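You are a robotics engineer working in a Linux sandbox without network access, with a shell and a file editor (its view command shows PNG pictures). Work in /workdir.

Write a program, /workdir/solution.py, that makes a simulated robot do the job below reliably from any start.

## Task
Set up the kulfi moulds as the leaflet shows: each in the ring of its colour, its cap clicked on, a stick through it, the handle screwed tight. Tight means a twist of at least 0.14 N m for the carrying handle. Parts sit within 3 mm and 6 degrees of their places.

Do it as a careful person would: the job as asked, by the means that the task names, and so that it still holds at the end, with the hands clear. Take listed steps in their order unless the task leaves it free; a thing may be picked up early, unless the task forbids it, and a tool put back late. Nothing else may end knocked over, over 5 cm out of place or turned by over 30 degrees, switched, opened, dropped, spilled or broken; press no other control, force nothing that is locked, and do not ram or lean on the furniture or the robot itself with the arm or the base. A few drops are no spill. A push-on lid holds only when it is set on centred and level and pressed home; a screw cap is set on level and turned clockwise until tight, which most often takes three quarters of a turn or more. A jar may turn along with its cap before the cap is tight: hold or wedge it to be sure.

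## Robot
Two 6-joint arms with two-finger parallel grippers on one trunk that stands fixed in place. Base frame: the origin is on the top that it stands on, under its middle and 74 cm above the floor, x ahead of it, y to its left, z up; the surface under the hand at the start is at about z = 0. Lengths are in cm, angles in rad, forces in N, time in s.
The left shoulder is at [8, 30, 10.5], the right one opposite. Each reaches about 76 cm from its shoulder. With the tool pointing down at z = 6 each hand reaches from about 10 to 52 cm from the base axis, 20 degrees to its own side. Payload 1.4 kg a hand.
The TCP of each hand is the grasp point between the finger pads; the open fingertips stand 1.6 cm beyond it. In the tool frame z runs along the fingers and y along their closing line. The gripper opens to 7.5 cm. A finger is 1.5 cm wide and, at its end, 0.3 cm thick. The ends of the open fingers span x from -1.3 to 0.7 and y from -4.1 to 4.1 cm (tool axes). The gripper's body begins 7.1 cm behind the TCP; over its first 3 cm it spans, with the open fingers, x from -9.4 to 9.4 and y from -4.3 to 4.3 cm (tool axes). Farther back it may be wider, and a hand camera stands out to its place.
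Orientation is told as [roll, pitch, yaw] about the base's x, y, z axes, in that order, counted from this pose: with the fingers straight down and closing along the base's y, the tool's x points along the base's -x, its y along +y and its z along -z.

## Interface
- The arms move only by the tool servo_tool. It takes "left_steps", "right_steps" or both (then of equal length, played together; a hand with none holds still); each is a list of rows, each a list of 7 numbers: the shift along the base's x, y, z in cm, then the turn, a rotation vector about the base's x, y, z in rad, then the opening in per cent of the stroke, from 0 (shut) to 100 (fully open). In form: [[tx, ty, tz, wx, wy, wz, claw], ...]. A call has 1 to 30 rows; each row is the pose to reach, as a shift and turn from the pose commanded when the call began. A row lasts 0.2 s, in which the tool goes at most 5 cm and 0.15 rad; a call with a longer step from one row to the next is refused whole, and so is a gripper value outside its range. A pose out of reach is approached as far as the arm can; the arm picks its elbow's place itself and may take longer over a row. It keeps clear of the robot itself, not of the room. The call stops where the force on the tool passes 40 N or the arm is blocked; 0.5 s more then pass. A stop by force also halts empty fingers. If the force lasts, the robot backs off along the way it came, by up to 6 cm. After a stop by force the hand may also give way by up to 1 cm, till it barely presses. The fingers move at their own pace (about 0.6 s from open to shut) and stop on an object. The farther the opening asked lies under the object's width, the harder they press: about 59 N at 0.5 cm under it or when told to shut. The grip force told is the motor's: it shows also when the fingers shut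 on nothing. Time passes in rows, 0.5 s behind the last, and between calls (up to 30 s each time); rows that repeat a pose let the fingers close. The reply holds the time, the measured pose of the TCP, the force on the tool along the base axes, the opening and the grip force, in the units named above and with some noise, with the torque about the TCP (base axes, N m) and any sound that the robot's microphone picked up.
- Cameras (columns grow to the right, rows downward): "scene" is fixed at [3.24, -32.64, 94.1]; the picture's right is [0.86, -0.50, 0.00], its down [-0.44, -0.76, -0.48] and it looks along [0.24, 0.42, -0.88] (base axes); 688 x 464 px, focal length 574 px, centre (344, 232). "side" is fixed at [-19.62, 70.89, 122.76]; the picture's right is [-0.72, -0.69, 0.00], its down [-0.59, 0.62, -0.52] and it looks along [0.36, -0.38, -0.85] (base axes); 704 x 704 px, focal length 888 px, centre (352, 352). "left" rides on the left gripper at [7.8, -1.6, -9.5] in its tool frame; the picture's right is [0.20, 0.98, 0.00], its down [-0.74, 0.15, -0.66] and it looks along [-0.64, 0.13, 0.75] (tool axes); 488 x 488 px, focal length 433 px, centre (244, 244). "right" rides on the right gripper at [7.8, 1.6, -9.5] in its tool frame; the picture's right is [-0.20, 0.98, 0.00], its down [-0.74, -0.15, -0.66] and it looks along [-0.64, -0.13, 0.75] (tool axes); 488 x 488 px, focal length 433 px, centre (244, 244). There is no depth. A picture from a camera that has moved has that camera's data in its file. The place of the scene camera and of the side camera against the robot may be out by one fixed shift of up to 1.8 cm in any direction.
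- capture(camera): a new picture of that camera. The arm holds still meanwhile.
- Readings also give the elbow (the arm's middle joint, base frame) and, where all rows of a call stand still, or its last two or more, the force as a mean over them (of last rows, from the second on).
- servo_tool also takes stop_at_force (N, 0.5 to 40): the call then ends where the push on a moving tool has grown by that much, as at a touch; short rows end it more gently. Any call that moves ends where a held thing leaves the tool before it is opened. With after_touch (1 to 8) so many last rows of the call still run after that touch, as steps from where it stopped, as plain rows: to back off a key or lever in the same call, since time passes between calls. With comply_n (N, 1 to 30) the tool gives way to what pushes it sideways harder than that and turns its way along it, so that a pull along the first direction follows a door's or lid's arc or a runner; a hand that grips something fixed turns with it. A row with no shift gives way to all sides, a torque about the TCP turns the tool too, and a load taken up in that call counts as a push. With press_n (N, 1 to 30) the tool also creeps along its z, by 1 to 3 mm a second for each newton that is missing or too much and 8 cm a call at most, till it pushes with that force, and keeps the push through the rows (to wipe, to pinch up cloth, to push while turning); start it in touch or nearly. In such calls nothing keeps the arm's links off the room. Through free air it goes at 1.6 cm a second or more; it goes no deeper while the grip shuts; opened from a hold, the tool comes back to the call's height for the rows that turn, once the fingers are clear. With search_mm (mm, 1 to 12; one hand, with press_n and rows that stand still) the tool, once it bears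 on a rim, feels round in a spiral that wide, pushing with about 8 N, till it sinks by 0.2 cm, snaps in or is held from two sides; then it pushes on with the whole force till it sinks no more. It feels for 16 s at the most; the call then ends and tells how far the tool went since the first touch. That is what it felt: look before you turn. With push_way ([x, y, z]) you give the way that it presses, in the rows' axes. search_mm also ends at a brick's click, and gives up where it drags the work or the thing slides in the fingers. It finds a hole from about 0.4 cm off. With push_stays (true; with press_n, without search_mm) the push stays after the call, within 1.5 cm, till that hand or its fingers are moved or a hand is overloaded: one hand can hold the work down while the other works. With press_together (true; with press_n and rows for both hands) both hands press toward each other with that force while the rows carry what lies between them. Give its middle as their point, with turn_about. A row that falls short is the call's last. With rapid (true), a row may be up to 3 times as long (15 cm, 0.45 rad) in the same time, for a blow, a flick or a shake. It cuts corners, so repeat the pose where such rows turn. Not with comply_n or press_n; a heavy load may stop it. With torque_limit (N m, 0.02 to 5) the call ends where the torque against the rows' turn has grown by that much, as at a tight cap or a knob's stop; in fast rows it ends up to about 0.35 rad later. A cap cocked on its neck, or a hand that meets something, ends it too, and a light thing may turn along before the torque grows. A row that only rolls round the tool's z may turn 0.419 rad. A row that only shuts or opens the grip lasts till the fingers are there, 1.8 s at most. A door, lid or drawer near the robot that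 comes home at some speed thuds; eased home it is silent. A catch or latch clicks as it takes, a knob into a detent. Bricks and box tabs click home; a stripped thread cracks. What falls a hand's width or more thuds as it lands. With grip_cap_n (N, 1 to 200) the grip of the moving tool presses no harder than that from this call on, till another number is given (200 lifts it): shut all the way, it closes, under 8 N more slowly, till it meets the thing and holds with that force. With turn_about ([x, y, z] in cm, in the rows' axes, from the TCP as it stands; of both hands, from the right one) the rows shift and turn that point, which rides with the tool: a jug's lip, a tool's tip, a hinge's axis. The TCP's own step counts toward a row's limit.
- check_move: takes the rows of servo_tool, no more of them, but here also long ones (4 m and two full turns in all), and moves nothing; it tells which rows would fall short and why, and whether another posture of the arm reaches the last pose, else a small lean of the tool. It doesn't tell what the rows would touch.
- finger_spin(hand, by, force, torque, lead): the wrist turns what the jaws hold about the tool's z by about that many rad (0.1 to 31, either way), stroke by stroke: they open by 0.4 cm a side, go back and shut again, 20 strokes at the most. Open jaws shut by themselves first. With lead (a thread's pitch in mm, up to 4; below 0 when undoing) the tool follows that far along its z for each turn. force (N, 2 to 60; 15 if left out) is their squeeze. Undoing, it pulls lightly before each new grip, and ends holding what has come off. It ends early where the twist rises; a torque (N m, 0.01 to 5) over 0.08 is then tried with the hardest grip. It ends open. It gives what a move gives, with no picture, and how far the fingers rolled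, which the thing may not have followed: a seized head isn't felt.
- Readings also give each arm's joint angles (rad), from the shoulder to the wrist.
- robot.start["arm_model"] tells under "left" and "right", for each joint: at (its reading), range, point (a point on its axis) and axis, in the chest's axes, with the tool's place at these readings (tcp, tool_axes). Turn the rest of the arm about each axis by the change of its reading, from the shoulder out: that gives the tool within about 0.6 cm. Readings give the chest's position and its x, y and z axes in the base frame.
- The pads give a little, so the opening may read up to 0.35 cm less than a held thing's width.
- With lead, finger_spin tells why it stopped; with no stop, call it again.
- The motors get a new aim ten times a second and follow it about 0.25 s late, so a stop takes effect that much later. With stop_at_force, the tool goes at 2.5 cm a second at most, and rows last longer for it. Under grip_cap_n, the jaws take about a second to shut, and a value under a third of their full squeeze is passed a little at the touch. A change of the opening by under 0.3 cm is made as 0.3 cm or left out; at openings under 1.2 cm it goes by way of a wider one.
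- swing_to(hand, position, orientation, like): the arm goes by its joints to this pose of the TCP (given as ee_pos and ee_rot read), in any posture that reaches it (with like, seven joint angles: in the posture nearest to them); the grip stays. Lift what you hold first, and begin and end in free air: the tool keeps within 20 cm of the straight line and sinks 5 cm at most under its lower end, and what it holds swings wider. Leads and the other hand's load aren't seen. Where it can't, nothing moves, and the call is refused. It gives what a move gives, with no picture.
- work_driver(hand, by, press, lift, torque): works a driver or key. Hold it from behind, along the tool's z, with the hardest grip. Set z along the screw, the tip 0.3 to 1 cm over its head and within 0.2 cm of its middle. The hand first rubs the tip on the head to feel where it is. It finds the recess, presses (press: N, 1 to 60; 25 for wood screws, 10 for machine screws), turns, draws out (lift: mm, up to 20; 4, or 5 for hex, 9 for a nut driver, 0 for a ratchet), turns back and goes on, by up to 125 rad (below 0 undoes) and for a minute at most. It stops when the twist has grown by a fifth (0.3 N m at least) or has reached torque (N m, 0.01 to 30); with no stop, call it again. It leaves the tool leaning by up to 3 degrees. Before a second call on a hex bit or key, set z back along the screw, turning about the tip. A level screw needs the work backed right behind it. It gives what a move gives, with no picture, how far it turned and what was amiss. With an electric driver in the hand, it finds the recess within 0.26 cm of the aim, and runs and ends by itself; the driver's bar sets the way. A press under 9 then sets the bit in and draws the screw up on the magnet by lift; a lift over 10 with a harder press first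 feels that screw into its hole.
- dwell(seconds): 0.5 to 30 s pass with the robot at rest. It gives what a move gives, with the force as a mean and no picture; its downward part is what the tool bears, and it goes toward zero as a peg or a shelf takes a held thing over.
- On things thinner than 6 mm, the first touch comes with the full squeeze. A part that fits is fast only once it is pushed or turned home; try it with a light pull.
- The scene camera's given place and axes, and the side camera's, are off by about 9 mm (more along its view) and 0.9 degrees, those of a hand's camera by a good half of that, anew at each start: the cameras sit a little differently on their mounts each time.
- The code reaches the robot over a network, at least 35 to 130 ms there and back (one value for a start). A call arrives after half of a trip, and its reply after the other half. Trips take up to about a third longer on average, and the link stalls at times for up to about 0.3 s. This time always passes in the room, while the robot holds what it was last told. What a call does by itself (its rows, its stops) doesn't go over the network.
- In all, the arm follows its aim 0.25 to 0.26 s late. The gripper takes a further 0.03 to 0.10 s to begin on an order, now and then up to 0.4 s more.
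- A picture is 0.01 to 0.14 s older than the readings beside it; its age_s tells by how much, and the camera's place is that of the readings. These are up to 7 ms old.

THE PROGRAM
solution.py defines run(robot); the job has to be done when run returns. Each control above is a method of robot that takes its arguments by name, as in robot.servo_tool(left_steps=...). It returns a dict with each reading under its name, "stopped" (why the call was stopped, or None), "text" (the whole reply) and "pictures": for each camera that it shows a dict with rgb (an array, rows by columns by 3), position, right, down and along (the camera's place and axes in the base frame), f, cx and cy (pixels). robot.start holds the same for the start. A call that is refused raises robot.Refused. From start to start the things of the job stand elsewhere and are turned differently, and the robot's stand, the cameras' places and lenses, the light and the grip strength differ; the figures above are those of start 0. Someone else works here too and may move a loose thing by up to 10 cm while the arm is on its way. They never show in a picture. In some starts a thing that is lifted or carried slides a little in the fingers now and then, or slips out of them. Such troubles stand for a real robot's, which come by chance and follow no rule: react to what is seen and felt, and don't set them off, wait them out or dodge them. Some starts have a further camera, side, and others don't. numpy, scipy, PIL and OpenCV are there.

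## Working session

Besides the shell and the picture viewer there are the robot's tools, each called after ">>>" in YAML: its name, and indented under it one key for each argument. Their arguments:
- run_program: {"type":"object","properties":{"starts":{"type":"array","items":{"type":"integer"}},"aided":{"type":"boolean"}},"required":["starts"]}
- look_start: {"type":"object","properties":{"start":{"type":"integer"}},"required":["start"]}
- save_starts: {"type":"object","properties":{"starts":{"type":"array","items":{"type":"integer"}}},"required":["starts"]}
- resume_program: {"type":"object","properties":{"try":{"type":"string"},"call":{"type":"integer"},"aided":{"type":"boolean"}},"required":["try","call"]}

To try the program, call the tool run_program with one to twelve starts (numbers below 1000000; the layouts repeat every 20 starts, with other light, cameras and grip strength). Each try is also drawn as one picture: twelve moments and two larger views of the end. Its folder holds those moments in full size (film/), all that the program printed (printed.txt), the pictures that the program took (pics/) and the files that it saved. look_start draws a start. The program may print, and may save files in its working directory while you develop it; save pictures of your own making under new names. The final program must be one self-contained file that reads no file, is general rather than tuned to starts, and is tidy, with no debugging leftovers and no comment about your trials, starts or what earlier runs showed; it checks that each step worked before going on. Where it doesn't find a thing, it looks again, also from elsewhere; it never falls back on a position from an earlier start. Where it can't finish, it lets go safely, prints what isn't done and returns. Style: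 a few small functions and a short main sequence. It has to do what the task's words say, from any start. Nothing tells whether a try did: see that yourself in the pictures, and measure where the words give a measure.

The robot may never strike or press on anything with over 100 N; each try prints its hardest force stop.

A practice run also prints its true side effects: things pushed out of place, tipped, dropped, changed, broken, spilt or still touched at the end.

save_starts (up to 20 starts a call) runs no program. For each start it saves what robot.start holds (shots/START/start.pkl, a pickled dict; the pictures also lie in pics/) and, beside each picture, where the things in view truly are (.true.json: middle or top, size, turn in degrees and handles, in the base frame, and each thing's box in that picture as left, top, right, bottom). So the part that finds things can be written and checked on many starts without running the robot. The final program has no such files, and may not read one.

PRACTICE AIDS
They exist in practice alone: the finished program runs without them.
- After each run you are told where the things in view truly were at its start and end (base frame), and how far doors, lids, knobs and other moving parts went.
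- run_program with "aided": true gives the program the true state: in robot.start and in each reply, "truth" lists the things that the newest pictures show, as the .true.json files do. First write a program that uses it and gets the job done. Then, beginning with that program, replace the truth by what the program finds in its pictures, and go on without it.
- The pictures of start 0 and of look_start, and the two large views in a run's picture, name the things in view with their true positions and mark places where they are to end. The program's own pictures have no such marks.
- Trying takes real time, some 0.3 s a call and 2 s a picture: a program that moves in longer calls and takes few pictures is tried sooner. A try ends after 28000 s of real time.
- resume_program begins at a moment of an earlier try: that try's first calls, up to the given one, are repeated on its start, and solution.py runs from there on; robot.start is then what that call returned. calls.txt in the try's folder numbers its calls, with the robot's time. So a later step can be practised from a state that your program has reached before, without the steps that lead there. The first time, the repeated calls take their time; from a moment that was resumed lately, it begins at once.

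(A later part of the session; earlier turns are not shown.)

```bash
cd /workdir && cat src/80_look.py
```

```text
# ---------------------------------------------------------------- looking round

# Until the table has been looked at, the arms keep above all that may stand on it and in front of where the leaflet may lean.
UNSEEN = [Solid(shift([30, 0, 0]), (200, 200, 15)), Solid(shift([38, 0, 0]) @ turn(1, LEAFLET_LEAN) @ shift([30, 0, 0]), (30, 200, 200))]
RANDOM = np.random.default_rng(0)
CLOSE_UPS = np.array([turn(2, heading * DEG) @ turn(1, (90 + dip) * DEG) @ turn(2, (90 + spin) * DEG) @ shift([0, 0.2 * distance, -distance])
                      for heading, dip, spin, distance in grid(np.arange(0, 360, 12), [5, 15, 25, 35, 45, 55], [-60, -40, -20, 0, 20, 40, 60], [22, 26, 31, 37, 44])])


class Hand(Arm):
    """An arm with its camera, the postures that it looks from, and what it holds (held is that part's pose in the tool frame)."""

    def __init__(self, robot, side):
        super().__init__(robot, side)
        self.camera, self.part, self.held = HandCamera(self), None, None
        self.parking = np.array([1.4 if side == "left" else -1.4, 0.05, 0.95, 1.4, 0, 0])
        self.lookouts = RANDOM.uniform([-1.9, -1.1, 0.5, -0.3, -1.3, -1.9], [1.9, 1.2, 2.6, 1.45, 1.3, 1.9], (14000, 6))

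    @property
    def load(self):
        return NO_BALLS if self.part is None else carried(self.held, self.part.balls)

    def check_grip(self):
        low, high = self.part.widths
        if not low < self.width < high:
            raise Failed(f"the {self.side} hand hasn't got the {self.part}")

    def holding(self, frame, height):
        """The tool pose, turned no more than need be, that has the held part at a height on a frame's axis."""
        now = inv(frame) @ self.pose @ self.held
        return frame @ shift(height * UP) @ inv(standing(pos(now), now[:3, 2])) @ now @ inv(self.held)

    def over(self, seat, height):
        """The tool pose that has the held part by height over its entry, on the arc along which the shoulder lowers it in."""
        return self.arc(self.holding(seat, self.part.entry - 0.25), pos(self.held), height + 0.25)

    def sight(self, points):
        """How well each point is seen from each lookout, from 0 to 1, and the way from it to the camera."""
        cameras, points = np.float32(self.forward(self.lookouts) @ self.camera.mount), np.float32(points)
        local = apply(inv(cameras), points)
        across, down = np.moveaxis(local[..., :2] / np.maximum(local[..., 2:], 1), -1, 0)
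        open_view = (abs(across) < 0.5) & (down > -0.5) & ((down < -0.14) | ((abs(across) < 0.23) & (down < 0.45)))
        return open_view * ((72 - np.linalg.norm(local, axis=-1)) / 27).clip(0, 1), pos(cameras)[:, None] - points

    def sight_from_above(self, points):
        sight, ways = self.sight(points)
        return sight * ((unit(ways)[..., 2] - 0.4) / 0.4).clip(0, 1), ways[:, 0]


class Watcher:
    """The two hands and the fixed cameras, and the scene as they have seen it."""

    def __init__(self, robot):
        self.robot, self.scene = robot, Scene()
        self.hands = [Hand(robot, "left"), Hand(robot, "right")]
        self.corrections = {name: np.eye(4) for name in ("scene", "side") if name in robot.start["pictures"]}
        for hand in self.hands:
            hand.lookouts = np.vstack([q[self.room(hand).gaps(q, FULL_OPENING).min(-1) > 3.5] for q in np.split(hand.lookouts, 10)])

    def other(self, hand):
        return self.hands[hand is self.hands[0]]

    def room(self, hand, *but, now=False):
        """What a hand has to keep clear of, now or once the other is parked."""
        known, other = UNSEEN + POLE if self.scene.spots is None else self.scene.solids(*but), self.other(hand)
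        column = Solid(hand.base @ shift(-3 * UP), (0, 0, 7.5), 7.3, least=0.2)     # the controller shies from it
        return Room(hand, known + [column] + arm_solids(other, other.q if now else other.parking))

    def move(self, hand, q, within=0.01):
        """Takes a hand through free air to joint angles q."""
        if abs(hand.q - q).max() > within:
            hand.swing(self.room(hand, hand.part, now=True).route(q, hand.load, hand.lookouts))

    def park(self, hand):
        self.move(hand, hand.parking, 0.15)

    def travel(self, hand, q):
        self.park(self.other(hand))
        self.move(hand, q)

    def look(self, hand, picture=None):
        picture = picture or self.robot.capture(camera=hand.side)["pictures"][hand.side]
        view = hand.camera.view(picture, hand.width)
        other = self.other(hand)
        robot = POLE + arm_solids(hand, view.q)[:3] + arm_solids(other, other.q)[:-1]
        return view.without([solid.corners for solid in robot]).without([apply(other.pose, finger) for finger in hand_solids(other.width)], 8)

    def look_from(self, hand, q):
        self.travel(hand, q)
        return self.without_loads(self.look(hand))

    def without_loads(self, view):
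        return view.without([solid.corners for hand in self.hands if hand.part for solid in hand.part.shape.solids(hand.pose @ hand.held)])

    def vantage(self, hand, tool, point):
        """The joint angles nearest to a tool pose at which the camera has a point well in sight, and not behind a held cap."""
        steps = grid([0, 2, 4, 6, 9, 12], [0, 2, 4, 6], [0, 10, 20, 30, 40])
        ahead = unit((tool @ hand.camera.mount)[:3, 2] * [1, 1, 0])
        tools = shift(steps[:, 1:2] * UP - steps[:, :1] * ahead) @ tool @ turn(1, steps[:, 2] * DEG)
        q, (across, down, along) = hand.inverse(tools), apply(inv(tools @ hand.camera.mount), point[None])[:, 0].T
        gaps = self.room(hand, hand.part).gaps(q, hand.width, hand.load).min(-1)
        costs = steps @ [1, 1, 0.25] + 200 * (-0.42 - down / along).clip(0) + 200 * (abs(across) / along - 0.35).clip(0)
        costs += 80 * (down / along + 0.26).clip(0) * isinstance(hand.part, Cap)
        return q[np.where((joint_room(q) > 0.05) & (gaps >= min(gaps[0], 1.5)), costs, 1e3 + costs[0] + steps.sum(1)).argmin()]

    def watch(self, hand, point, *across):
        """Brings the other hand to where its camera has a clear, near view of a point by this one's fingers, square to some directions."""
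        other, cameras = self.other(hand), shift(point) @ CLOSE_UPS
        q = np.vstack([other.inverse(cameras @ inv(other.camera.mount)), other.lookouts[other.sight(point[None] - 3 * UP)[0][:, 0] * other.sight(point[None] + 5 * UP)[0][:, 0] > 0.9]])
        ways = pos(other.forward(q) @ other.camera.mount) - point
        costs = 4 * ((unit(ways) @ np.transpose(across))**2).sum(1) + np.linalg.norm(ways, axis=1) / 15 + 0.15 * abs(q - other.q).sum(1) + 0.3 * (q[:, 4:]**2).sum(1)
        costs[len(cameras):] += 1.5
        best = np.argsort(np.where(joint_room(q) > 0.05, costs, np.inf))[:1000]
        gaps = self.room(other, now=True).gaps(q[best], FULL_OPENING).min(-1)
        rays = point + unit(ways[best])[:, None] * np.arange(3, 16, 0.5)[:, None]
        hidden = 1 - np.min([solid.gap(rays).min(1) for solid in self.scene.things(hand.part)], 0).clip(0, 1.2)
        able = (joint_room(q[best]) > 0.05) & (gaps > 1.5)
        for k in best[able][np.argsort((costs[best] + 3 * hidden + 1.5 * (3.2 - gaps).clip(0))[able])[:20:3]]:
            with suppress(Failed):
                return self.move(other, q[k])
        raise Failed(f"the {other.side} hand can't get a view of the {hand.part}")

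    def fixed_views(self):
        """Views from the fixed cameras, with the hands out of the way."""
        self.travel(self.hands[0], self.hands[0].parking)
        robot, views = POLE + [solid for hand in self.hands for solid in arm_solids(hand, hand.q)], {}
        for name, correction in self.corrections.items():
            picture = self.robot.capture(camera=name)["pictures"][name]
            views[name] = View(picture, correction @ camera_pose(picture)).without([solid.corners for solid in robot])
            views[name].grey = table_grey(views[name])
        return views

    def scan(self, points, need, most):
        """Yields views of some points, up to so many a hand, each time from the lookout that shows most of what is still needed."""
        sights = {hand: hand.sight_from_above(points) for hand in self.hands}
        suited = np.argmax([np.sort(sight, 0)[-8:].sum(0) + 0.01 * sight.sum(0) for sight, _ in sights.values()], 0)
        for hand in sorted(self.hands, key=lambda hand: abs(hand.q - hand.parking).max() < 0.15):
            sight, eyes = sights[hand]
            own, fresh = need * (suited == self.hands.index(hand)), RANDOM.uniform(0.7, 1, len(eyes))
            enough = 0.015 * (need**2).sum()
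            for _ in range(most):
                gains = (np.minimum(sight, own) * own).sum(1) * fresh
                if gains.max() <= enough:
                    break
                best = (gains / (6 + abs(hand.lookouts - hand.q).sum(1))).argmax()
                view = self.look_from(hand, hand.lookouts[best])
                own = (own - sight[best] * sample(view.free, view.pixels(points)).clip(0.3)).clip(0)
                fresh *= (np.linalg.norm(eyes - eyes[best], axis=1) / 12).clip(0, 1)
                yield view

    def spot_stand(self, view, low=(0, -50), high=(60, 50)):
        """The stand's fit in a view, or None."""
        guess, score = Overhead([view], low, high).stand(self.scene.tops)
        fit = self.scene.fit_stand(view, guess) if score > 1.3 else None
        return fit if fit and fit.support > 0.65 - 0.035 * sum(mould.done for mould in self.scene.moulds) and fit.seen > 120 else None

    def spot_stand_askew(self, view):
        """The stand's fit in a view from an uncalibrated hand, which is turned toward the stand's known place if need be."""
        low, high = pos(self.scene.stand) - 22, pos(self.scene.stand) + 22
        for _ in range(3):
            fit = self.spot_stand(view, low, high)
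            if fit:
                return fit
            ways = (unit(pos(stand - view.pose) + 5 * UP) for stand in (Overhead([view], low, high).stand(self.scene.tops)[0], self.scene.stand))
            view.pose = nudged(view.pose, [0, 0, 0, *np.cross(*ways)])
        return None

    def locate_stand(self):
        """Finds the stand roughly, with a fixed camera or else with the hands'."""
        points = grid(np.arange(20, 48, 4.0), np.arange(-36, 37, 4.0), [5])
        for views in (self.fixed_views().values(), self.scan(points, np.full(len(points), 2.0), 8)):
            for fit in filter(None, map(self.spot_stand, views)):
                return self.scene.move_stand(fit.pose)
        raise Failed("the stand is nowhere to be seen")

    def sight_stand(self, hand):
        """Looks at the stand in postures that differ as much as they can."""
        sight, variety, sightings = hand.sight_from_above(apply(self.scene.stand, 1.3 * RING_PLACES + 5 * UP))[0].mean(1), 2.5, []
        for _ in range(10):
            q = hand.lookouts[(sight**1.5 * variety * RANDOM.uniform(0.8, 1, len(sight))).argmax()]
            variety = np.minimum(variety, np.linalg.norm((hand.lookouts - q) * [1, 1, 1, 1.5, 1.5, 1], axis=1))
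            view = self.look_from(hand, q)
            sightings.append((view, self.spot_stand_askew(view)))
            if sum(fit is not None for _, fit in sightings) == 6:
                break
        return [(view, fit) for view, fit in sightings if fit]

    def calibrate(self, hand, anchored):
        """Calibrates a hand on the stand, which keeps its known place if anchored and not moved. Returns the views taken."""
        for _ in range(3):
            sightings = self.sight_stand(hand)
            if len(sightings) >= 4:
                stand, misfits = hand.camera.calibrate(sightings, level(sightings[-1][1].pose), 6)
                if anchored and np.linalg.norm(difference(stand, self.scene.stand) * [1, 1, 1, 0, 0, 30]) < 1.5:
                    stand, misfits = hand.camera.calibrate(sightings, self.scene.stand, 0.05)
                if np.sort(misfits)[-2] < 10 and misfits[-1] < 25:
                    self.scene.move_stand(stand)
                    return [self.look(hand, view.picture) for view, _ in sightings]
            self.locate_stand()
        raise Failed(f"the {hand.side} hand's camera can't be calibrated")

    def get_ready(self):
        """Raises the hands, calibrates all cameras on the stand and maps the table."""
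        for hand in self.hands:
            frame = shift(pos(hand.pose)) @ turn(2, hand.q[0])
            hand.line(frame @ shift([-1, 0, 11]) @ turn(1, -27 * DEG) @ inv(frame) @ hand.pose, 2.5)
        self.locate_stand()
        first, second = sorted(self.hands, key=lambda hand: np.linalg.norm(pos(hand.base) - pos(self.scene.stand)))
        views = self.calibrate(first, False) + self.calibrate(second, True)
        views += self.scan(*self.unseen(views), 8)
        for name, view in self.fixed_views().items():
            fit = self.spot_stand(view)
            if fit:
                self.corrections[name] = self.scene.stand @ inv(fit.pose)
                view.pose = self.corrections[name] @ view.pose
                views.append(view)
        self.scene.map_fixtures(self.overhead(views))
        self.find(self.scene.moulds + self.scene.caps + [self.scene.handle], views)

    def overhead(self, views):
        y = pos(self.scene.stand)[1]
        return Overhead(views, (-4, y - 58), (68, y + 58))

    def unseen(self, views):
        """Points of the table where parts may lie, and how many more good looks each needs."""
        overhead = self.overhead(views)
        points = overhead.places[::6, ::6] + 3 * UP
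        looks = overhead.map("table", 3)[::6, ::6, 1] if views else 0 * points[..., 0]
        robot = POLE + [solid for hand in self.hands for solid in arm_solids(hand, hand.q)[:2]]
        open_ground = np.min([solid.gap(points - 2.8 * UP) for solid in robot + self.scene.things(*self.scene.parts)], 0) > 1
        wanted = open_ground & (abs(points[..., 0] - 28) < 27) & (abs(points[..., 1] - pos(self.scene.stand)[1] - 3) < 46)
        return points[wanted], (1.5 - looks[wanted]).clip(0)

    def find_holder(self):
        middle = pos(self.scene.holder[0].pose) * [1, 1, 0] if self.scene.holder else pos(self.scene.stand) - [0, 26, 0]
        points = middle + grid([-6, 0, 6], [-9, 0, 9], [8])
        self.scene.map_holder(self.overhead(list(self.scan(points, np.full(len(points), 3.0), 5))))

    def find(self, parts, views, merits=(0.58, 0.52, 0.46, 0.42)):
        """Finds parts in some views, and takes more views for those that are missing or doubtful, asking less of each round."""
        for round_, least in enumerate(merits):
            overhead, doubts = self.overhead(views), []
            for part in sorted(parts, key=lambda part: part.shade == "white"):
                fit = self.scene.search(part, overhead, (2 + round_) * (4 if part.shade == "white" else 2)) if views else None
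                part.pose = fit.pose if fit and fit.merit > least else None
                doubts += [apply(fit.pose, part.shape.core)[1]] if fit and 0.25 < fit.merit <= least else []
            parts = [part for part in parts if part.pose is None]
            if not parts:
                return
            points, need = self.unseen(views)
            if len(doubts) < len(parts):
                views = views + list(self.scan(points, need + 0.3, 5))
            if doubts:
                views = views + list(self.scan(np.array(doubts), np.full(len(doubts), 1.8), 4))
```

```bash
cd /workdir && sed -n 1,270p src/85_job.py
```

```text
# ---------------------------------------------------------------- handling parts

PITCH = 0.125 / (2 * np.pi)     # how far the handle's thread advances for each rad
TIGHT = 0.2                     # the twist (N m) at which it counts as tight
PATIENCE = 3000                 # the time (s) after which a mishap ends the job
SLIPS = turn(1, np.arange(-45, 46, 9) * DEG)     # how a part may turn between the pads


class Job(Watcher):
    """Takes the parts home. missed: the parts that the last search didn't turn up. setbacks: the failed goes, by hand, kind of part and ring."""

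    def __init__(self, robot):
        super().__init__(robot)
        self.missed, self.setbacks = [], Counter()

    def guesses(self, view, part):
        """Where a part is taken to be, then where else a view has it, then how else it may rest there."""
        yield part.pose
        if part.shown is not STICK_IN_HOLDER and not part.done:
            fit = self.scene.search(part, Overhead([view], part.middle - 16, part.middle + 16))
            yield from [fit.pose] if fit and fit.merit > 0.35 else []
            yield from self.scene.resting(part.shape, part.pose)

    def spot(self, hand, part, slack):
        """Notes exactly where a part is, looking round it if it has been moved."""
        view = self.scene.bare(self.look(hand), part) if part.shown is STICK else self.look(hand)
        for guess in self.guesses(view, part):
            clear = next(self.scene.unhidden([view], apply(guess, part.shown.core)[1], *self.scene.stack(part)))
            loose = 0.015 if guess[2, 2] > 0.999 else 0.06
            fit = look_closely(part.shown, part.shade, guess, [clear], np.array([slack, slack, 0.6 * slack, loose, loose, 0.1]))
            if fit.support > (0.48 if guess is part.pose else 0.56) and fit.filled > 0.3 and fit.seen > 20:
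                hole = 3.5 * UP
                part.pose = shift(pos(fit.pose @ shift(hole)) - hole) if part.shown is STICK_IN_HOLDER else fit.pose
                return
        if not part.done:
            part.pose = None
            raise Failed(f"the {part} isn't where it was")

    def take(self, move, lift):
        hand, part, leeway = move.hand, move.part, move.leeway + 0.35
        hand.opening = part.opening
        for _ in range(4):
            self.travel(hand, hand.inverse(shift(part.approach(move.tool)) @ move.tool))
            self.spot(hand, part, 0.7)
            move = Move(self, [hand], part, move.goal, leeway, under_way=True)
            if move.cost == np.inf:
                raise Failed(f"the {part} can't be taken as planned")
            if np.linalg.norm(difference(shift(part.approach(move.tool)) @ move.tool, hand.pose) * [1, 1, 1, 6, 6, 6]) < 2:
                break
        grip = inv(part.pose) @ move.tool
        hand.line(shift(0.55 * part.approach(move.tool)) @ move.tool, 1.0)
        self.spot(hand, part, 0.3)
        tool = part.pose @ grip
        if np.linalg.norm(pos(tool) - pos(move.tool)) > 1.5:
            raise Failed(f"the {part} has moved")
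        hand.line(tool, 0.6)
        hand.settle(tool, within=0.15, height=0.2)
        if np.linalg.norm(pos(tool) - pos(hand.pose)) > 0.8:
            hand.line(shift(part.approach(tool)) @ tool, 1.0)
            raise Failed(f"something is in the way of taking the {part}")
        hand.grip(0, part.force)
        hand.part, hand.held = part, clamped(inv(hand.pose) @ part.pose)
        hand.check_grip()
        hand.line(shift(lift * UP) @ hand.pose, 1.0)
        if part.shape is STICK and (hand.force[2] < -5.5 or np.linalg.norm(hand.torque) > 0.25):
            hand.line(tool, 0.5)
            self.let_go(hand)
            raise Failed("the stick is caught")

    def hover(self, hand, goal, depth):
        """The tool pose at which the held part best waits over its goal."""
        tools, costs = rate_puts(self.room(hand, hand.part), hand.part, inv(hand.held)[None], goal, depth, 1)
        if costs.min() == np.inf:
            raise Failed(f"the {hand.part} can't be put there as it is held")
        costs += np.tanh(4 * np.linalg.norm(tools[..., :3, 1] - hand.pose[:3, 1], axis=-1))
        return shift((depth + HOVER) * UP) @ tools[0, costs.argmin()]

    def sight_load(self, hand, *views):
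        """Notes how the part sits in the hand, by some views of it. Tells whether they show it."""
        part, views = hand.part, [copy.copy(view) for view in views]
        for view in views:
            view.pose = inv(hand.pose) @ view.pose
        shape, slack = part.top if part.done else part.shape, np.array([0.8, 0.12, 0.5, 0.012, 0.12, 0.012])
        if part.thin:
            slack = slack * ([0.3, 1, 0.3, 1, 0.3, 1] if len(views) == 1 else [1.4, 6 if shape is HANDLE else 1, 1.5, 1, 1, 1])
        fit = look_closely(shape, part.shade, hand.held, views, slack)
        if fit.support < 0.66 and len(views) > part.thin and not part.done:
            slipped = [look_closely(shape, part.shade, held, views, slack * [1.2, 1, 2, 1, 1, 1]) for held in SLIPS @ hand.held]
            best = max(slipped, key=lambda fit: fit.support * (1 + fit.filled))
            fit = best if best.support * (1 + best.filled) > 1.1 * fit.support * (1 + fit.filled) else fit
        if fit.support > 0.45:
            hand.held = fit.pose
        return fit.support > 0.45

    def sight_seat(self, view, part, slack, note=True):
        """The part's seat as a view has it, going by the whole stand and then by the part under it; None if the view doesn't show it."""
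        scene, view, under = self.scene, self.without_loads(view), self.scene.under(part)
        stand = scene.fit_stand(view, scene.stand, np.array([slack, slack, 0.6 * slack, 0.015, 0.015, slack / 12]))
        error, seat, support = stand.pose @ inv(scene.stand), scene.seat(part), stand.support
        if under:
            view.pose = inv(error) @ view.pose
            clear = next(scene.unhidden([view], apply(under.pose, under.top.core)[1], part, *scene.stack(under)))
            fit = look_closely(under.top, under.shade, under.pose, [clear], np.array([0.4, 0.4, 0.01, 0.01, 0.01, 0.01]))
            if fit.support > 0.55 and fit.seen > 55 and fit.filled > 0.5:
                seat, support = fit.pose @ shift(-under.rest * UP), support + fit.support - 0.55
        if support < 0.45 or stand.seen < 40:
            return None
        if note:
            if under:
                under.pose = seat @ shift(under.rest * UP)
            scene.move_stand(stand.pose)
        return error @ seat

    def find_seat(self, hand):
        """Carries the held part to where its seat is in sight, and finds the stand anew if it has been moved."""
        part, scene = hand.part, self.scene
        for _ in range(3):
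            hover = self.hover(hand, scene.home(part.ring, part.seat), part.entry - part.seat)
            self.travel(hand, self.vantage(hand, hover, pos(scene.home(part.ring, part.entry))))
            hand.check_grip()
            view = self.look(hand)
            self.sight_load(hand, view)
            seat = self.sight_seat(view, part, 0.7)
            if seat is not None:
                return seat
            self.stand_views()
        raise Failed(f"the place for the {part} can't be made out")

    def side_view(self, hand, seat):
        """The other hand's view of the held part, set right by the seat in it."""
        part, view = hand.part, self.look(self.other(hand))
        there = self.sight_seat(view, part, 0.7, False)
        if there is None:
            raise Failed(f"the place for the {part} is out of sight")
        view.pose = shift(pos((seat - there) @ shift(part.entry * UP))) @ view.pose
        return next(self.scene.unhidden([view], pos(hand.pose @ hand.held) + UP, *self.scene.stack(part)))

    def measure(self, hand, seat, slack):
        """Looks at the held part and its seat together. Returns the seat's frame."""
        hand.check_grip()
        part = hand.part
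        if part is self.scene.handle:
            first = self.side_view(hand, seat)
            self.watch(hand, pos(seat) + part.entry * UP, unit(pos(first.pose - seat) * [1, 1, 0]))
            self.sight_load(hand, first, self.side_view(hand, seat))
            return seat
        view = self.look(hand)
        if not part.thin:
            self.sight_load(hand, view)
        here = self.sight_seat(view, part, slack)
        seat = seat if here is None else here
        if part.thin:
            self.sight_load(hand, view, self.side_view(hand, seat))
        return seat

    def line_up(self, hand, seat):
        """Holds the part just over its seat. Returns the seat's frame as seen from there."""
        part = hand.part
        for n in range(5):
            trial = part.thin and n == 0
            tool = hand.over(seat, part.gap + 1.2 * trial)
            if np.linalg.norm(rotvec(tool @ inv(hand.pose))) > 12 * DEG:
                raise Failed(f"the {part} has turned in the fingers")
            hand.settle(tool, pos(hand.held), within=0.05)
            seat = self.measure(hand, seat, 0.25 if n else 0.45)
            height = pos(inv(seat) @ hand.pose @ hand.held)[2] - part.entry
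            miss = difference(hand.pose @ hand.held, hand.over(seat, height) @ hand.held)
            ev("miss", miss[:2], round(height, 2), miss[3:5] / DEG)
            if np.hypot(*miss[:2]) < part.play and np.linalg.norm(miss[3:]) < 2.5 * DEG and not trial:
                break
        return seat

    def enter(self, hand, seat, depth):
        """Lines the held part up and lowers it by depth into its seat, anew if it meets the rim. Returns the seat's frame."""
        part = hand.part
        for _ in range(3):
            seat, foot = self.line_up(hand, seat), pos(hand.held)
            hand.dip(hand.over(seat, 0.45), foot)
            hand.trim(hand.over(seat, pos(inv(seat) @ hand.pose @ hand.held)[2] - part.entry), foot, 0.05)
            ev("ready", pos(inv(seat) @ hand.pose @ hand.held), hand.force)
            for _ in range(2):
                hand.dip(hand.over(seat, -0.6), foot)
            ev("dipped", pos(inv(seat) @ hand.pose @ hand.held), hand.force)
            if depth > 0.6:
                hand.line(hand.holding(seat, part.entry - depth), 0.25)
            ev("enter", pos(inv(seat) @ hand.pose @ hand.held), hand.force)
            if pos(inv(seat) @ hand.pose @ hand.held)[2] < part.entry - max(depth / 2, depth - 0.55):
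                return seat
            hand.dip(hand.over(seat, part.gap), foot)
        raise Failed(f"the {part} doesn't go in")

    def let_go(self, hand):
        part = hand.part
        ways = shift(np.outer([0.4, 0.55, 0.7, 0.85, 1], placed(part, hand.pose @ hand.held).approach(hand.pose)))
        hand.relax()
        hand.grip(min(hand.width + 1.4, FULL_OPENING))
        hand.part = None
        with suppress(Failed):
            hand.line(ways[np.sum(hand.inverse(ways[1:] @ hand.pose)[:, 2] > LOWER[2])] @ hand.pose, 1.0)

    def set_down(self, hand, goal, depth=1.0):
        """Puts the held part on the table."""
        part = hand.part
        self.travel(hand, hand.inverse(self.hover(hand, goal, depth)))
        hand.check_grip()
        self.sight_load(hand, self.look(hand))
        hand.settle(shift(depth * UP) @ hand.holding(goal, 0), pos(hand.held), within=0.15)
        hand.line(shift(-0.15 * UP) @ hand.holding(goal, 0), 0.25)
        part.pose = self.scene.resting(part.shape, goal)[0]
        self.let_go(hand)

    def seat_mould(self, hand, seat):
        seat = self.enter(hand, seat, 1.2)
        hand.line(hand.holding(seat, 2.0), 0.6)
        hand.settle(hand.holding(seat, 1.6), pos(hand.held))
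        hand.line(hand.holding(seat, Mould.seat), 0.25)

    def seat_cap(self, hand, seat):
        """Presses the cap ever harder until it clicks, and takes a fresh grip if it doesn't."""
        hand.snapped = False
        seat = self.enter(hand, seat, 0.6)
        tool = hand.holding(seat, Cap.seat + 0.1)
        for _ in range(3):
            with suppress(Failed):
                for _ in range(7):
                    if not hand.snapped:
                        hand.press(5, pos(hand.held))
                        ev("press", pos(inv(seat) @ hand.pose @ hand.held), hand.force)
            if hand.snapped:
                return
            hand.relax()
            hand.grip(hand.width + 1.2)
            hand.settle(tool, within=0.15)
            hand.grip(0, Cap.force)
            hand.check_grip()
        raise Failed(f"the {hand.part} doesn't click")

    def seat_stick(self, hand, seat):
        seat = self.enter(hand, seat, 1.9)
        hand.line(hand.holding(seat, Stick.seat), 0.5)
        ev("stick", pos(inv(seat) @ hand.pose @ hand.held), hand.force)
        if pos(inv(seat) @ hand.pose @ hand.held)[2] > Stick.seat + 1:
            raise Failed("the stick is stuck")

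    def seat_handle(self, hand, seat):
        hand.part.tight = False
        self.enter(hand, seat, 0.6)
        for _ in range(2):
            hand.press(3, pos(hand.held))
        ev("handle", pos(inv(seat) @ hand.pose @ hand.held), hand.force)
        if pos(inv(seat) @ hand.pose @ hand.held)[2] > Handle.seat + 0.3:
            raise Failed("the handle doesn't go onto its stud")

    def stroke(self, hand):
        """The tool poses of the widest clockwise turn that the hand can give the handle as it holds it."""
        axis = pos(hand.pose @ hand.held @ shift(KNOB.core[1]))
        tools = shift(axis) @ headings(5, 65)[::-1] @ shift(-axis) @ hand.pose
        q, here = hand.inverse(tools), len(tools) // 2
        able = (joint_room(q) > 0.1) & (q[:, 2] > 0.65) & (self.room(hand, hand.part).gaps(q, 4.5).min(-1) > 0.6)
        return tools[here - np.cumprod(able[here - 1::-1]).sum():here + 1 + np.cumprod(able[here + 1:]).sum()]

    def screw(self, hand):
        """Turns the handle stroke by stroke, until a fresh grip meets the tightening torque at once.

        The joints' friction may end a stroke too, so the limit rises while strokes end early with little twist.
        """
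        self.park(self.other(hand))
        tools, turned, limit = self.stroke(hand), 0, TIGHT
```

```bash
cd /workdir && sed -n 270,520p src/85_job.py; cat src/90_main.py
```

```text
        tools, turned, limit = self.stroke(hand), 0, TIGHT
        travel = np.clip(pos(hand.pose @ hand.held)[2] - Handle.rest, 0.2, 0.5)
        while turned < 7 * 360 * DEG and len(tools) > 4:
            path, before = hand.inverse(shift(-min(PITCH * turned, travel) * UP) @ tools), hand.pose
            stopped = hand.follow(path[abs(path - hand.q).sum(1).argmin():], torque_limit=limit)
            angle = -difference(hand.pose, before)[5]
            stuck = stopped and angle < 25 * DEG
            ev("turn", round((turned + angle) / DEG), stopped, hand.torque)
            if stuck and turned and (-hand.torque[2] > TIGHT or limit > 2 * TIGHT):
                return self.wrench(hand)
            turned, limit = turned + max(angle, 20 * DEG), limit + 0.07 if stuck else TIGHT
            hand.relax()
            hand.grip(4.4)
            hand.follow(path[abs(path - hand.q).sum(1).argmin()::-1])
            hand.settle(hand.forward(path[0]), within=0.15)
            hand.grip(0, Handle.force)
            hand.check_grip()
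        raise Failed("the handle doesn't get tight")

    def wrench(self, hand):
        """Gives the snug handle a last, slow and firm twist."""
        axis = pos(hand.pose @ hand.held @ shift(KNOB.core[1]))
        hand.part.tight = True
        hand.follow(hand.inverse(shift(axis) @ turn(2, -np.arange(1, 9) * 2 * DEG) @ shift(-axis) @ hand.pose), torque_limit=0.35)
        ev("wrench", hand.torque)

    def lift_clear(self, hand):
        """Draws the held part up out of its seat."""
        hand.check_grip()
        hand.line(shift(max(hand.part.entry + HOVER - pos(hand.pose @ hand.held)[2], 0) * UP) @ hand.pose, 0.6)

    def bring_home(self, hand):
        """Puts the held part into its seat, in up to three goes."""
        part, scene = hand.part, self.scene
        for last in (False, False, True):
            try:
                seat = self.find_seat(hand)
                self.travel(hand, hand.inverse(self.hover(hand, shift(pos(seat) + part.seat * UP), part.entry - part.seat)))
                if part.thin:
                    self.watch(hand, pos(seat) + (part.entry + 0.5) * UP, np.cross(UP, hand.pose[:3, 1]), 0.7 * UP)
                return {Mould: self.seat_mould, Cap: self.seat_cap, Stick: self.seat_stick, Handle: self.seat_handle}[type(part)](hand, seat)
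            except Failed:
                hand.check_grip()
                self.setbacks[hand, type(part), part.ring] += 1
                if last:
                    raise
            self.lift_clear(hand)
            if isinstance(part, Stick):
                part.ring = min(scene.free_rings, key=lambda ring: awkwardness(self, hand, placed(part, part.pose, ring)))
            if scene.under(part):
                self.sight_home(scene.under(part), self.stand_views())

    def carry_out(self, move):
        """Takes a part to its goal, or mends it if it is home already."""
        hand, part = move.hand, move.part
        if move.goal is not None:
            self.take(move, part.lift)
            return self.set_down(hand, move.goal)
        if not part.done:
            self.take(move, part.lift)
            self.bring_home(hand)
            self.scene.note_home(part)
        elif part.tight:
            self.straighten(move)
        else:
            self.take(move, 0)
        if not part.tight:
            self.screw(hand)
        self.let_go(hand)

    def put_aside(self, hand):
        """Puts the held part back where it was or on a free place; tilted, if it can't be put down square as it is held."""
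        part, scene = hand.part, self.scene
        self.lift_clear(hand)
        goals, room = [] if part.shown is STICK_IN_HOLDER else [(-2, part.pose)], self.room(hand, part)
        for spot in staging_places(self, part, 5):
            goals += [(0, goal) for goal in (scene.lying_at(spot, part.shape) if part.thin else [spot])]
            for tool in hand_pose(0, np.array([-35, -15, 10]) * DEG):
                balls = carried(tool, np.vstack([hand.load, hand_balls(hand.side, hand.width)]))
                tilted = shift([*-placed(part, tool @ hand.held).middle[:2], 0.2 - (balls[:, 2] - balls[:, 3]).min()]) @ tool @ hand.held
                goals += [(15 + 20 * abs(tilted[2, 2] - (not part.thin)), goal) for goal in spot @ headings(60) @ tilted]
        costs = [cost + rate_puts(room, part, inv(hand.held)[None], goal, 1, 0.5)[1].min() for cost, goal in goals]
        self.set_down(hand, goals[np.argmin(costs)][1])

    def recover(self):
        """Puts down what a hand still holds, or lets go of it if it is home or there is no other way."""
        for hand in self.hands:
            part = hand.part
            if part is not None and not part.done:
                with suppress(Failed):
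                    self.put_aside(hand)
            if hand.part is not None:
                part.pose = part.pose if part.done else None
                with suppress(Failed):
                    self.let_go(hand)

    def stand_views(self):
        """Finds the stand exactly. Returns views of it from above, each set right by the stand in it."""
        scene = self.scene
        for _ in range(3):
            views = []
            for view in self.scan(apply(scene.stand, RING_PLACES + 9 * UP), np.full(len(RING_PLACES), 2.2), 4):
                fit = self.spot_stand(view, pos(scene.stand) - 22, pos(scene.stand) + 22)
                if fit and fit.seen > 300:
                    scene.move_stand(fit.pose)
                    view.pose = inv(fit.pose) @ view.pose
                    views.append(view)
            for view in views:
                view.pose = scene.stand @ view.pose
            if len(views) > 1:
                return views
            self.locate_stand()
        raise Failed("the stand can't be looked over")

    def sight_home(self, part, views):
        """Notes how a part stands in its place. Returns how far its top is off, or None if the views don't show it there."""
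        home, top = self.scene.home(part.ring, part.rest), shift(part.shape.length * UP)
        clear = list(self.scene.unhidden(views, apply(home, part.top.core)[1], *self.scene.stack(part)))
        fit = look_closely(part.top, part.shade, home, clear, np.array([0.8, 0.8, 0.3, 0.03, 0.03, 0.01]))
        ev("inspect", part, round(fit.support, 2), round(fit.filled, 2), pos(fit.pose @ top - home @ top))
        if fit.support < 0.45 or fit.filled < 0.3:
            return None
        if not part.thin:
            part.pose = shift((part.rest - pos(fit.pose)[2]) * UP) @ fit.pose
        return np.linalg.norm(pos(part.pose @ top - home @ top)[:2])

    def inspect(self, parts):
        """Looks whether parts are home. Those that turn up elsewhere count as not done; returns those that lean or are loose."""
        views = self.stand_views()
        offsets = {part: self.sight_home(part, views) for part in parts}
        missing = [part for part in parts if offsets[part] is None]
        for part in missing:
            part.done, part.pose = False, None
        try:
            self.find(missing, [], (0.58, 0.52, 0.48))
        finally:
            for part in missing:
                if part.pose is None:
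                    self.scene.note_home(part)
        return [part for part in parts if part.done and (not part.tight or not part.thin and (offsets[part] or 0) > 0.3)]

    def straighten(self, move):
        """Lifts a leaning mould a little, by itself or by its cap, and sets it down upright."""
        hand, part, scene = move.hand, move.part, self.scene
        self.take(move, 0.4)
        view = self.look(hand)
        self.sight_load(hand, view)
        fit = scene.fit_stand(view, scene.stand, np.array([0.5, 0.5, 0.3, 0.015, 0.015, 0.04]))
        seat = (fit.pose @ inv(scene.stand) if fit.support > 0.5 else np.eye(4)) @ scene.home(part.ring, 0)
        hand.settle(hand.holding(seat, part.rest + 0.4), pos(hand.held), within=0.05)
        hand.line(hand.holding(seat, part.rest - 0.05), 0.2)
        for straightened in reversed(scene.stack(part)):
            scene.note_home(straightened)

    def next_move(self, parts):
        """Plans for the parts that are not home yet. Those that are lost are looked for, and left till last if they don't turn up."""
        if any(isinstance(part, Stick) and part.pose is None and part not in self.missed for part in parts):
            self.find_holder()
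        lost = [part for part in parts if part.pose is None]
        self.find(lost if len(lost) == len(parts) else [part for part in lost if part not in self.missed], [])
        self.missed, found = ([part for part in parts if (part.pose is None) is missing] for missing in (True, False))
        if not found:
            self.check_homes(parts)
            raise Failed(f"the {parts[0]} doesn't lie about")
        if isinstance(parts[0], Stick):
            self.share_rings(found)
        move = next_move(self, found)
        if move is None:
            for part in found:
                part.pose = None
            raise Failed(f"no way to take the {found[0]} home")
        return move

    def share_rings(self, sticks):
        """Gives each stick the free ring that suits it best, and a lying one the handier end for its foot."""
        for stick in sticks:
            poses = [stick.pose] + [stick.pose @ shift(STICK.length * UP) @ turn(0, np.pi)] * int(stick.lying)
            ways = [placed(stick, pose, ring) for pose in poses for ring in self.scene.free_rings]
            best = min(ways, key=lambda way: Move(self, self.hands, way, leeway=0.3).cost)
            stick.pose, stick.ring = best.pose, best.ring

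    def check_homes(self, parts):
        """Notes which of some lost parts are in their places after all."""
        views = self.stand_views()
        for part in parts:
            for part.ring in self.scene.free_rings if isinstance(part, Stick) else [part.ring]:
                self.scene.note_home(part)
                if self.sight_home(part, views) is not None:
                    break
                part.done, part.pose = False, None

    def attempt(self, move):
        """Carries out a move; if it fails, that grip is less liked from then on."""
        try:
            self.carry_out(move)
        except Failed:
            move.part.failed_tools += (move.tool,)
            raise
        move.part.failed_tools = ()

    def install(self, parts):
        """Takes parts home one by one, looks them over and mends them, going on after a mishap."""
        rounds, mishaps = 0, 0
        for _ in range(4 * len(parts) + 12):
            try:
                checkpoint(self)
                left = [part for part in parts if not part.done]
                if left:
                    self.attempt(self.next_move(left))
                    continue
                faulty, rounds = self.inspect(parts + [cap for cap in self.scene.caps if cap.done and cap not in parts]), rounds + 1
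                if all(part.done for part in parts) and (not faulty or rounds > 4):
                    return
                for move in filter(None, (next_move(self, [part]) for part in faulty)):
                    self.attempt(move)
            except Exception as mishap:
                print("Mishap:", mishap)
                self.recover()
                mishaps += 1
                if mishaps > 9 or max(hand.reply["time_s"] for hand in self.hands) > PATIENCE:
                    break
        if not all(part.done for part in parts):
            raise Failed(f"not every {type(parts[0]).__name__.lower()} could be put in its place")

    def lay_out(self, parts):
        """Moves the parts that can't be taken home from where they lie."""
        for part in parts:
            try:
                checkpoint(self)
                move = self.next_move([part])
                if move.goal is not None:
                    self.attempt(move)
            except Failed:
                self.recover()

    def finish(self):
        """Lets go, gets the hands clear and tells what isn't done."""
        self.recover()
        for hand in self.hands * 2:
            with suppress(Failed):
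                self.park(hand)
        left = [str(part) for part in self.scene.parts if not (part.done and part.tight)]
        print("Not done: " + ", ".join(left) if left else "The kulfi set is put together.")


# ---------------------------------------------------------------- the job

def run(robot):
    job = Job(robot)
    scene = job.scene
    try:
        job.get_ready()
        job.lay_out([cap for cap in scene.caps if hemmed_in(job, cap)])
        job.install(scene.moulds)
        job.lay_out([scene.handle])
        job.install(scene.caps)
        job.install(scene.sticks)
        job.install([scene.handle])
    except Failed as failure:
        print("Stopped:", failure)
    finally:
        job.finish()
```

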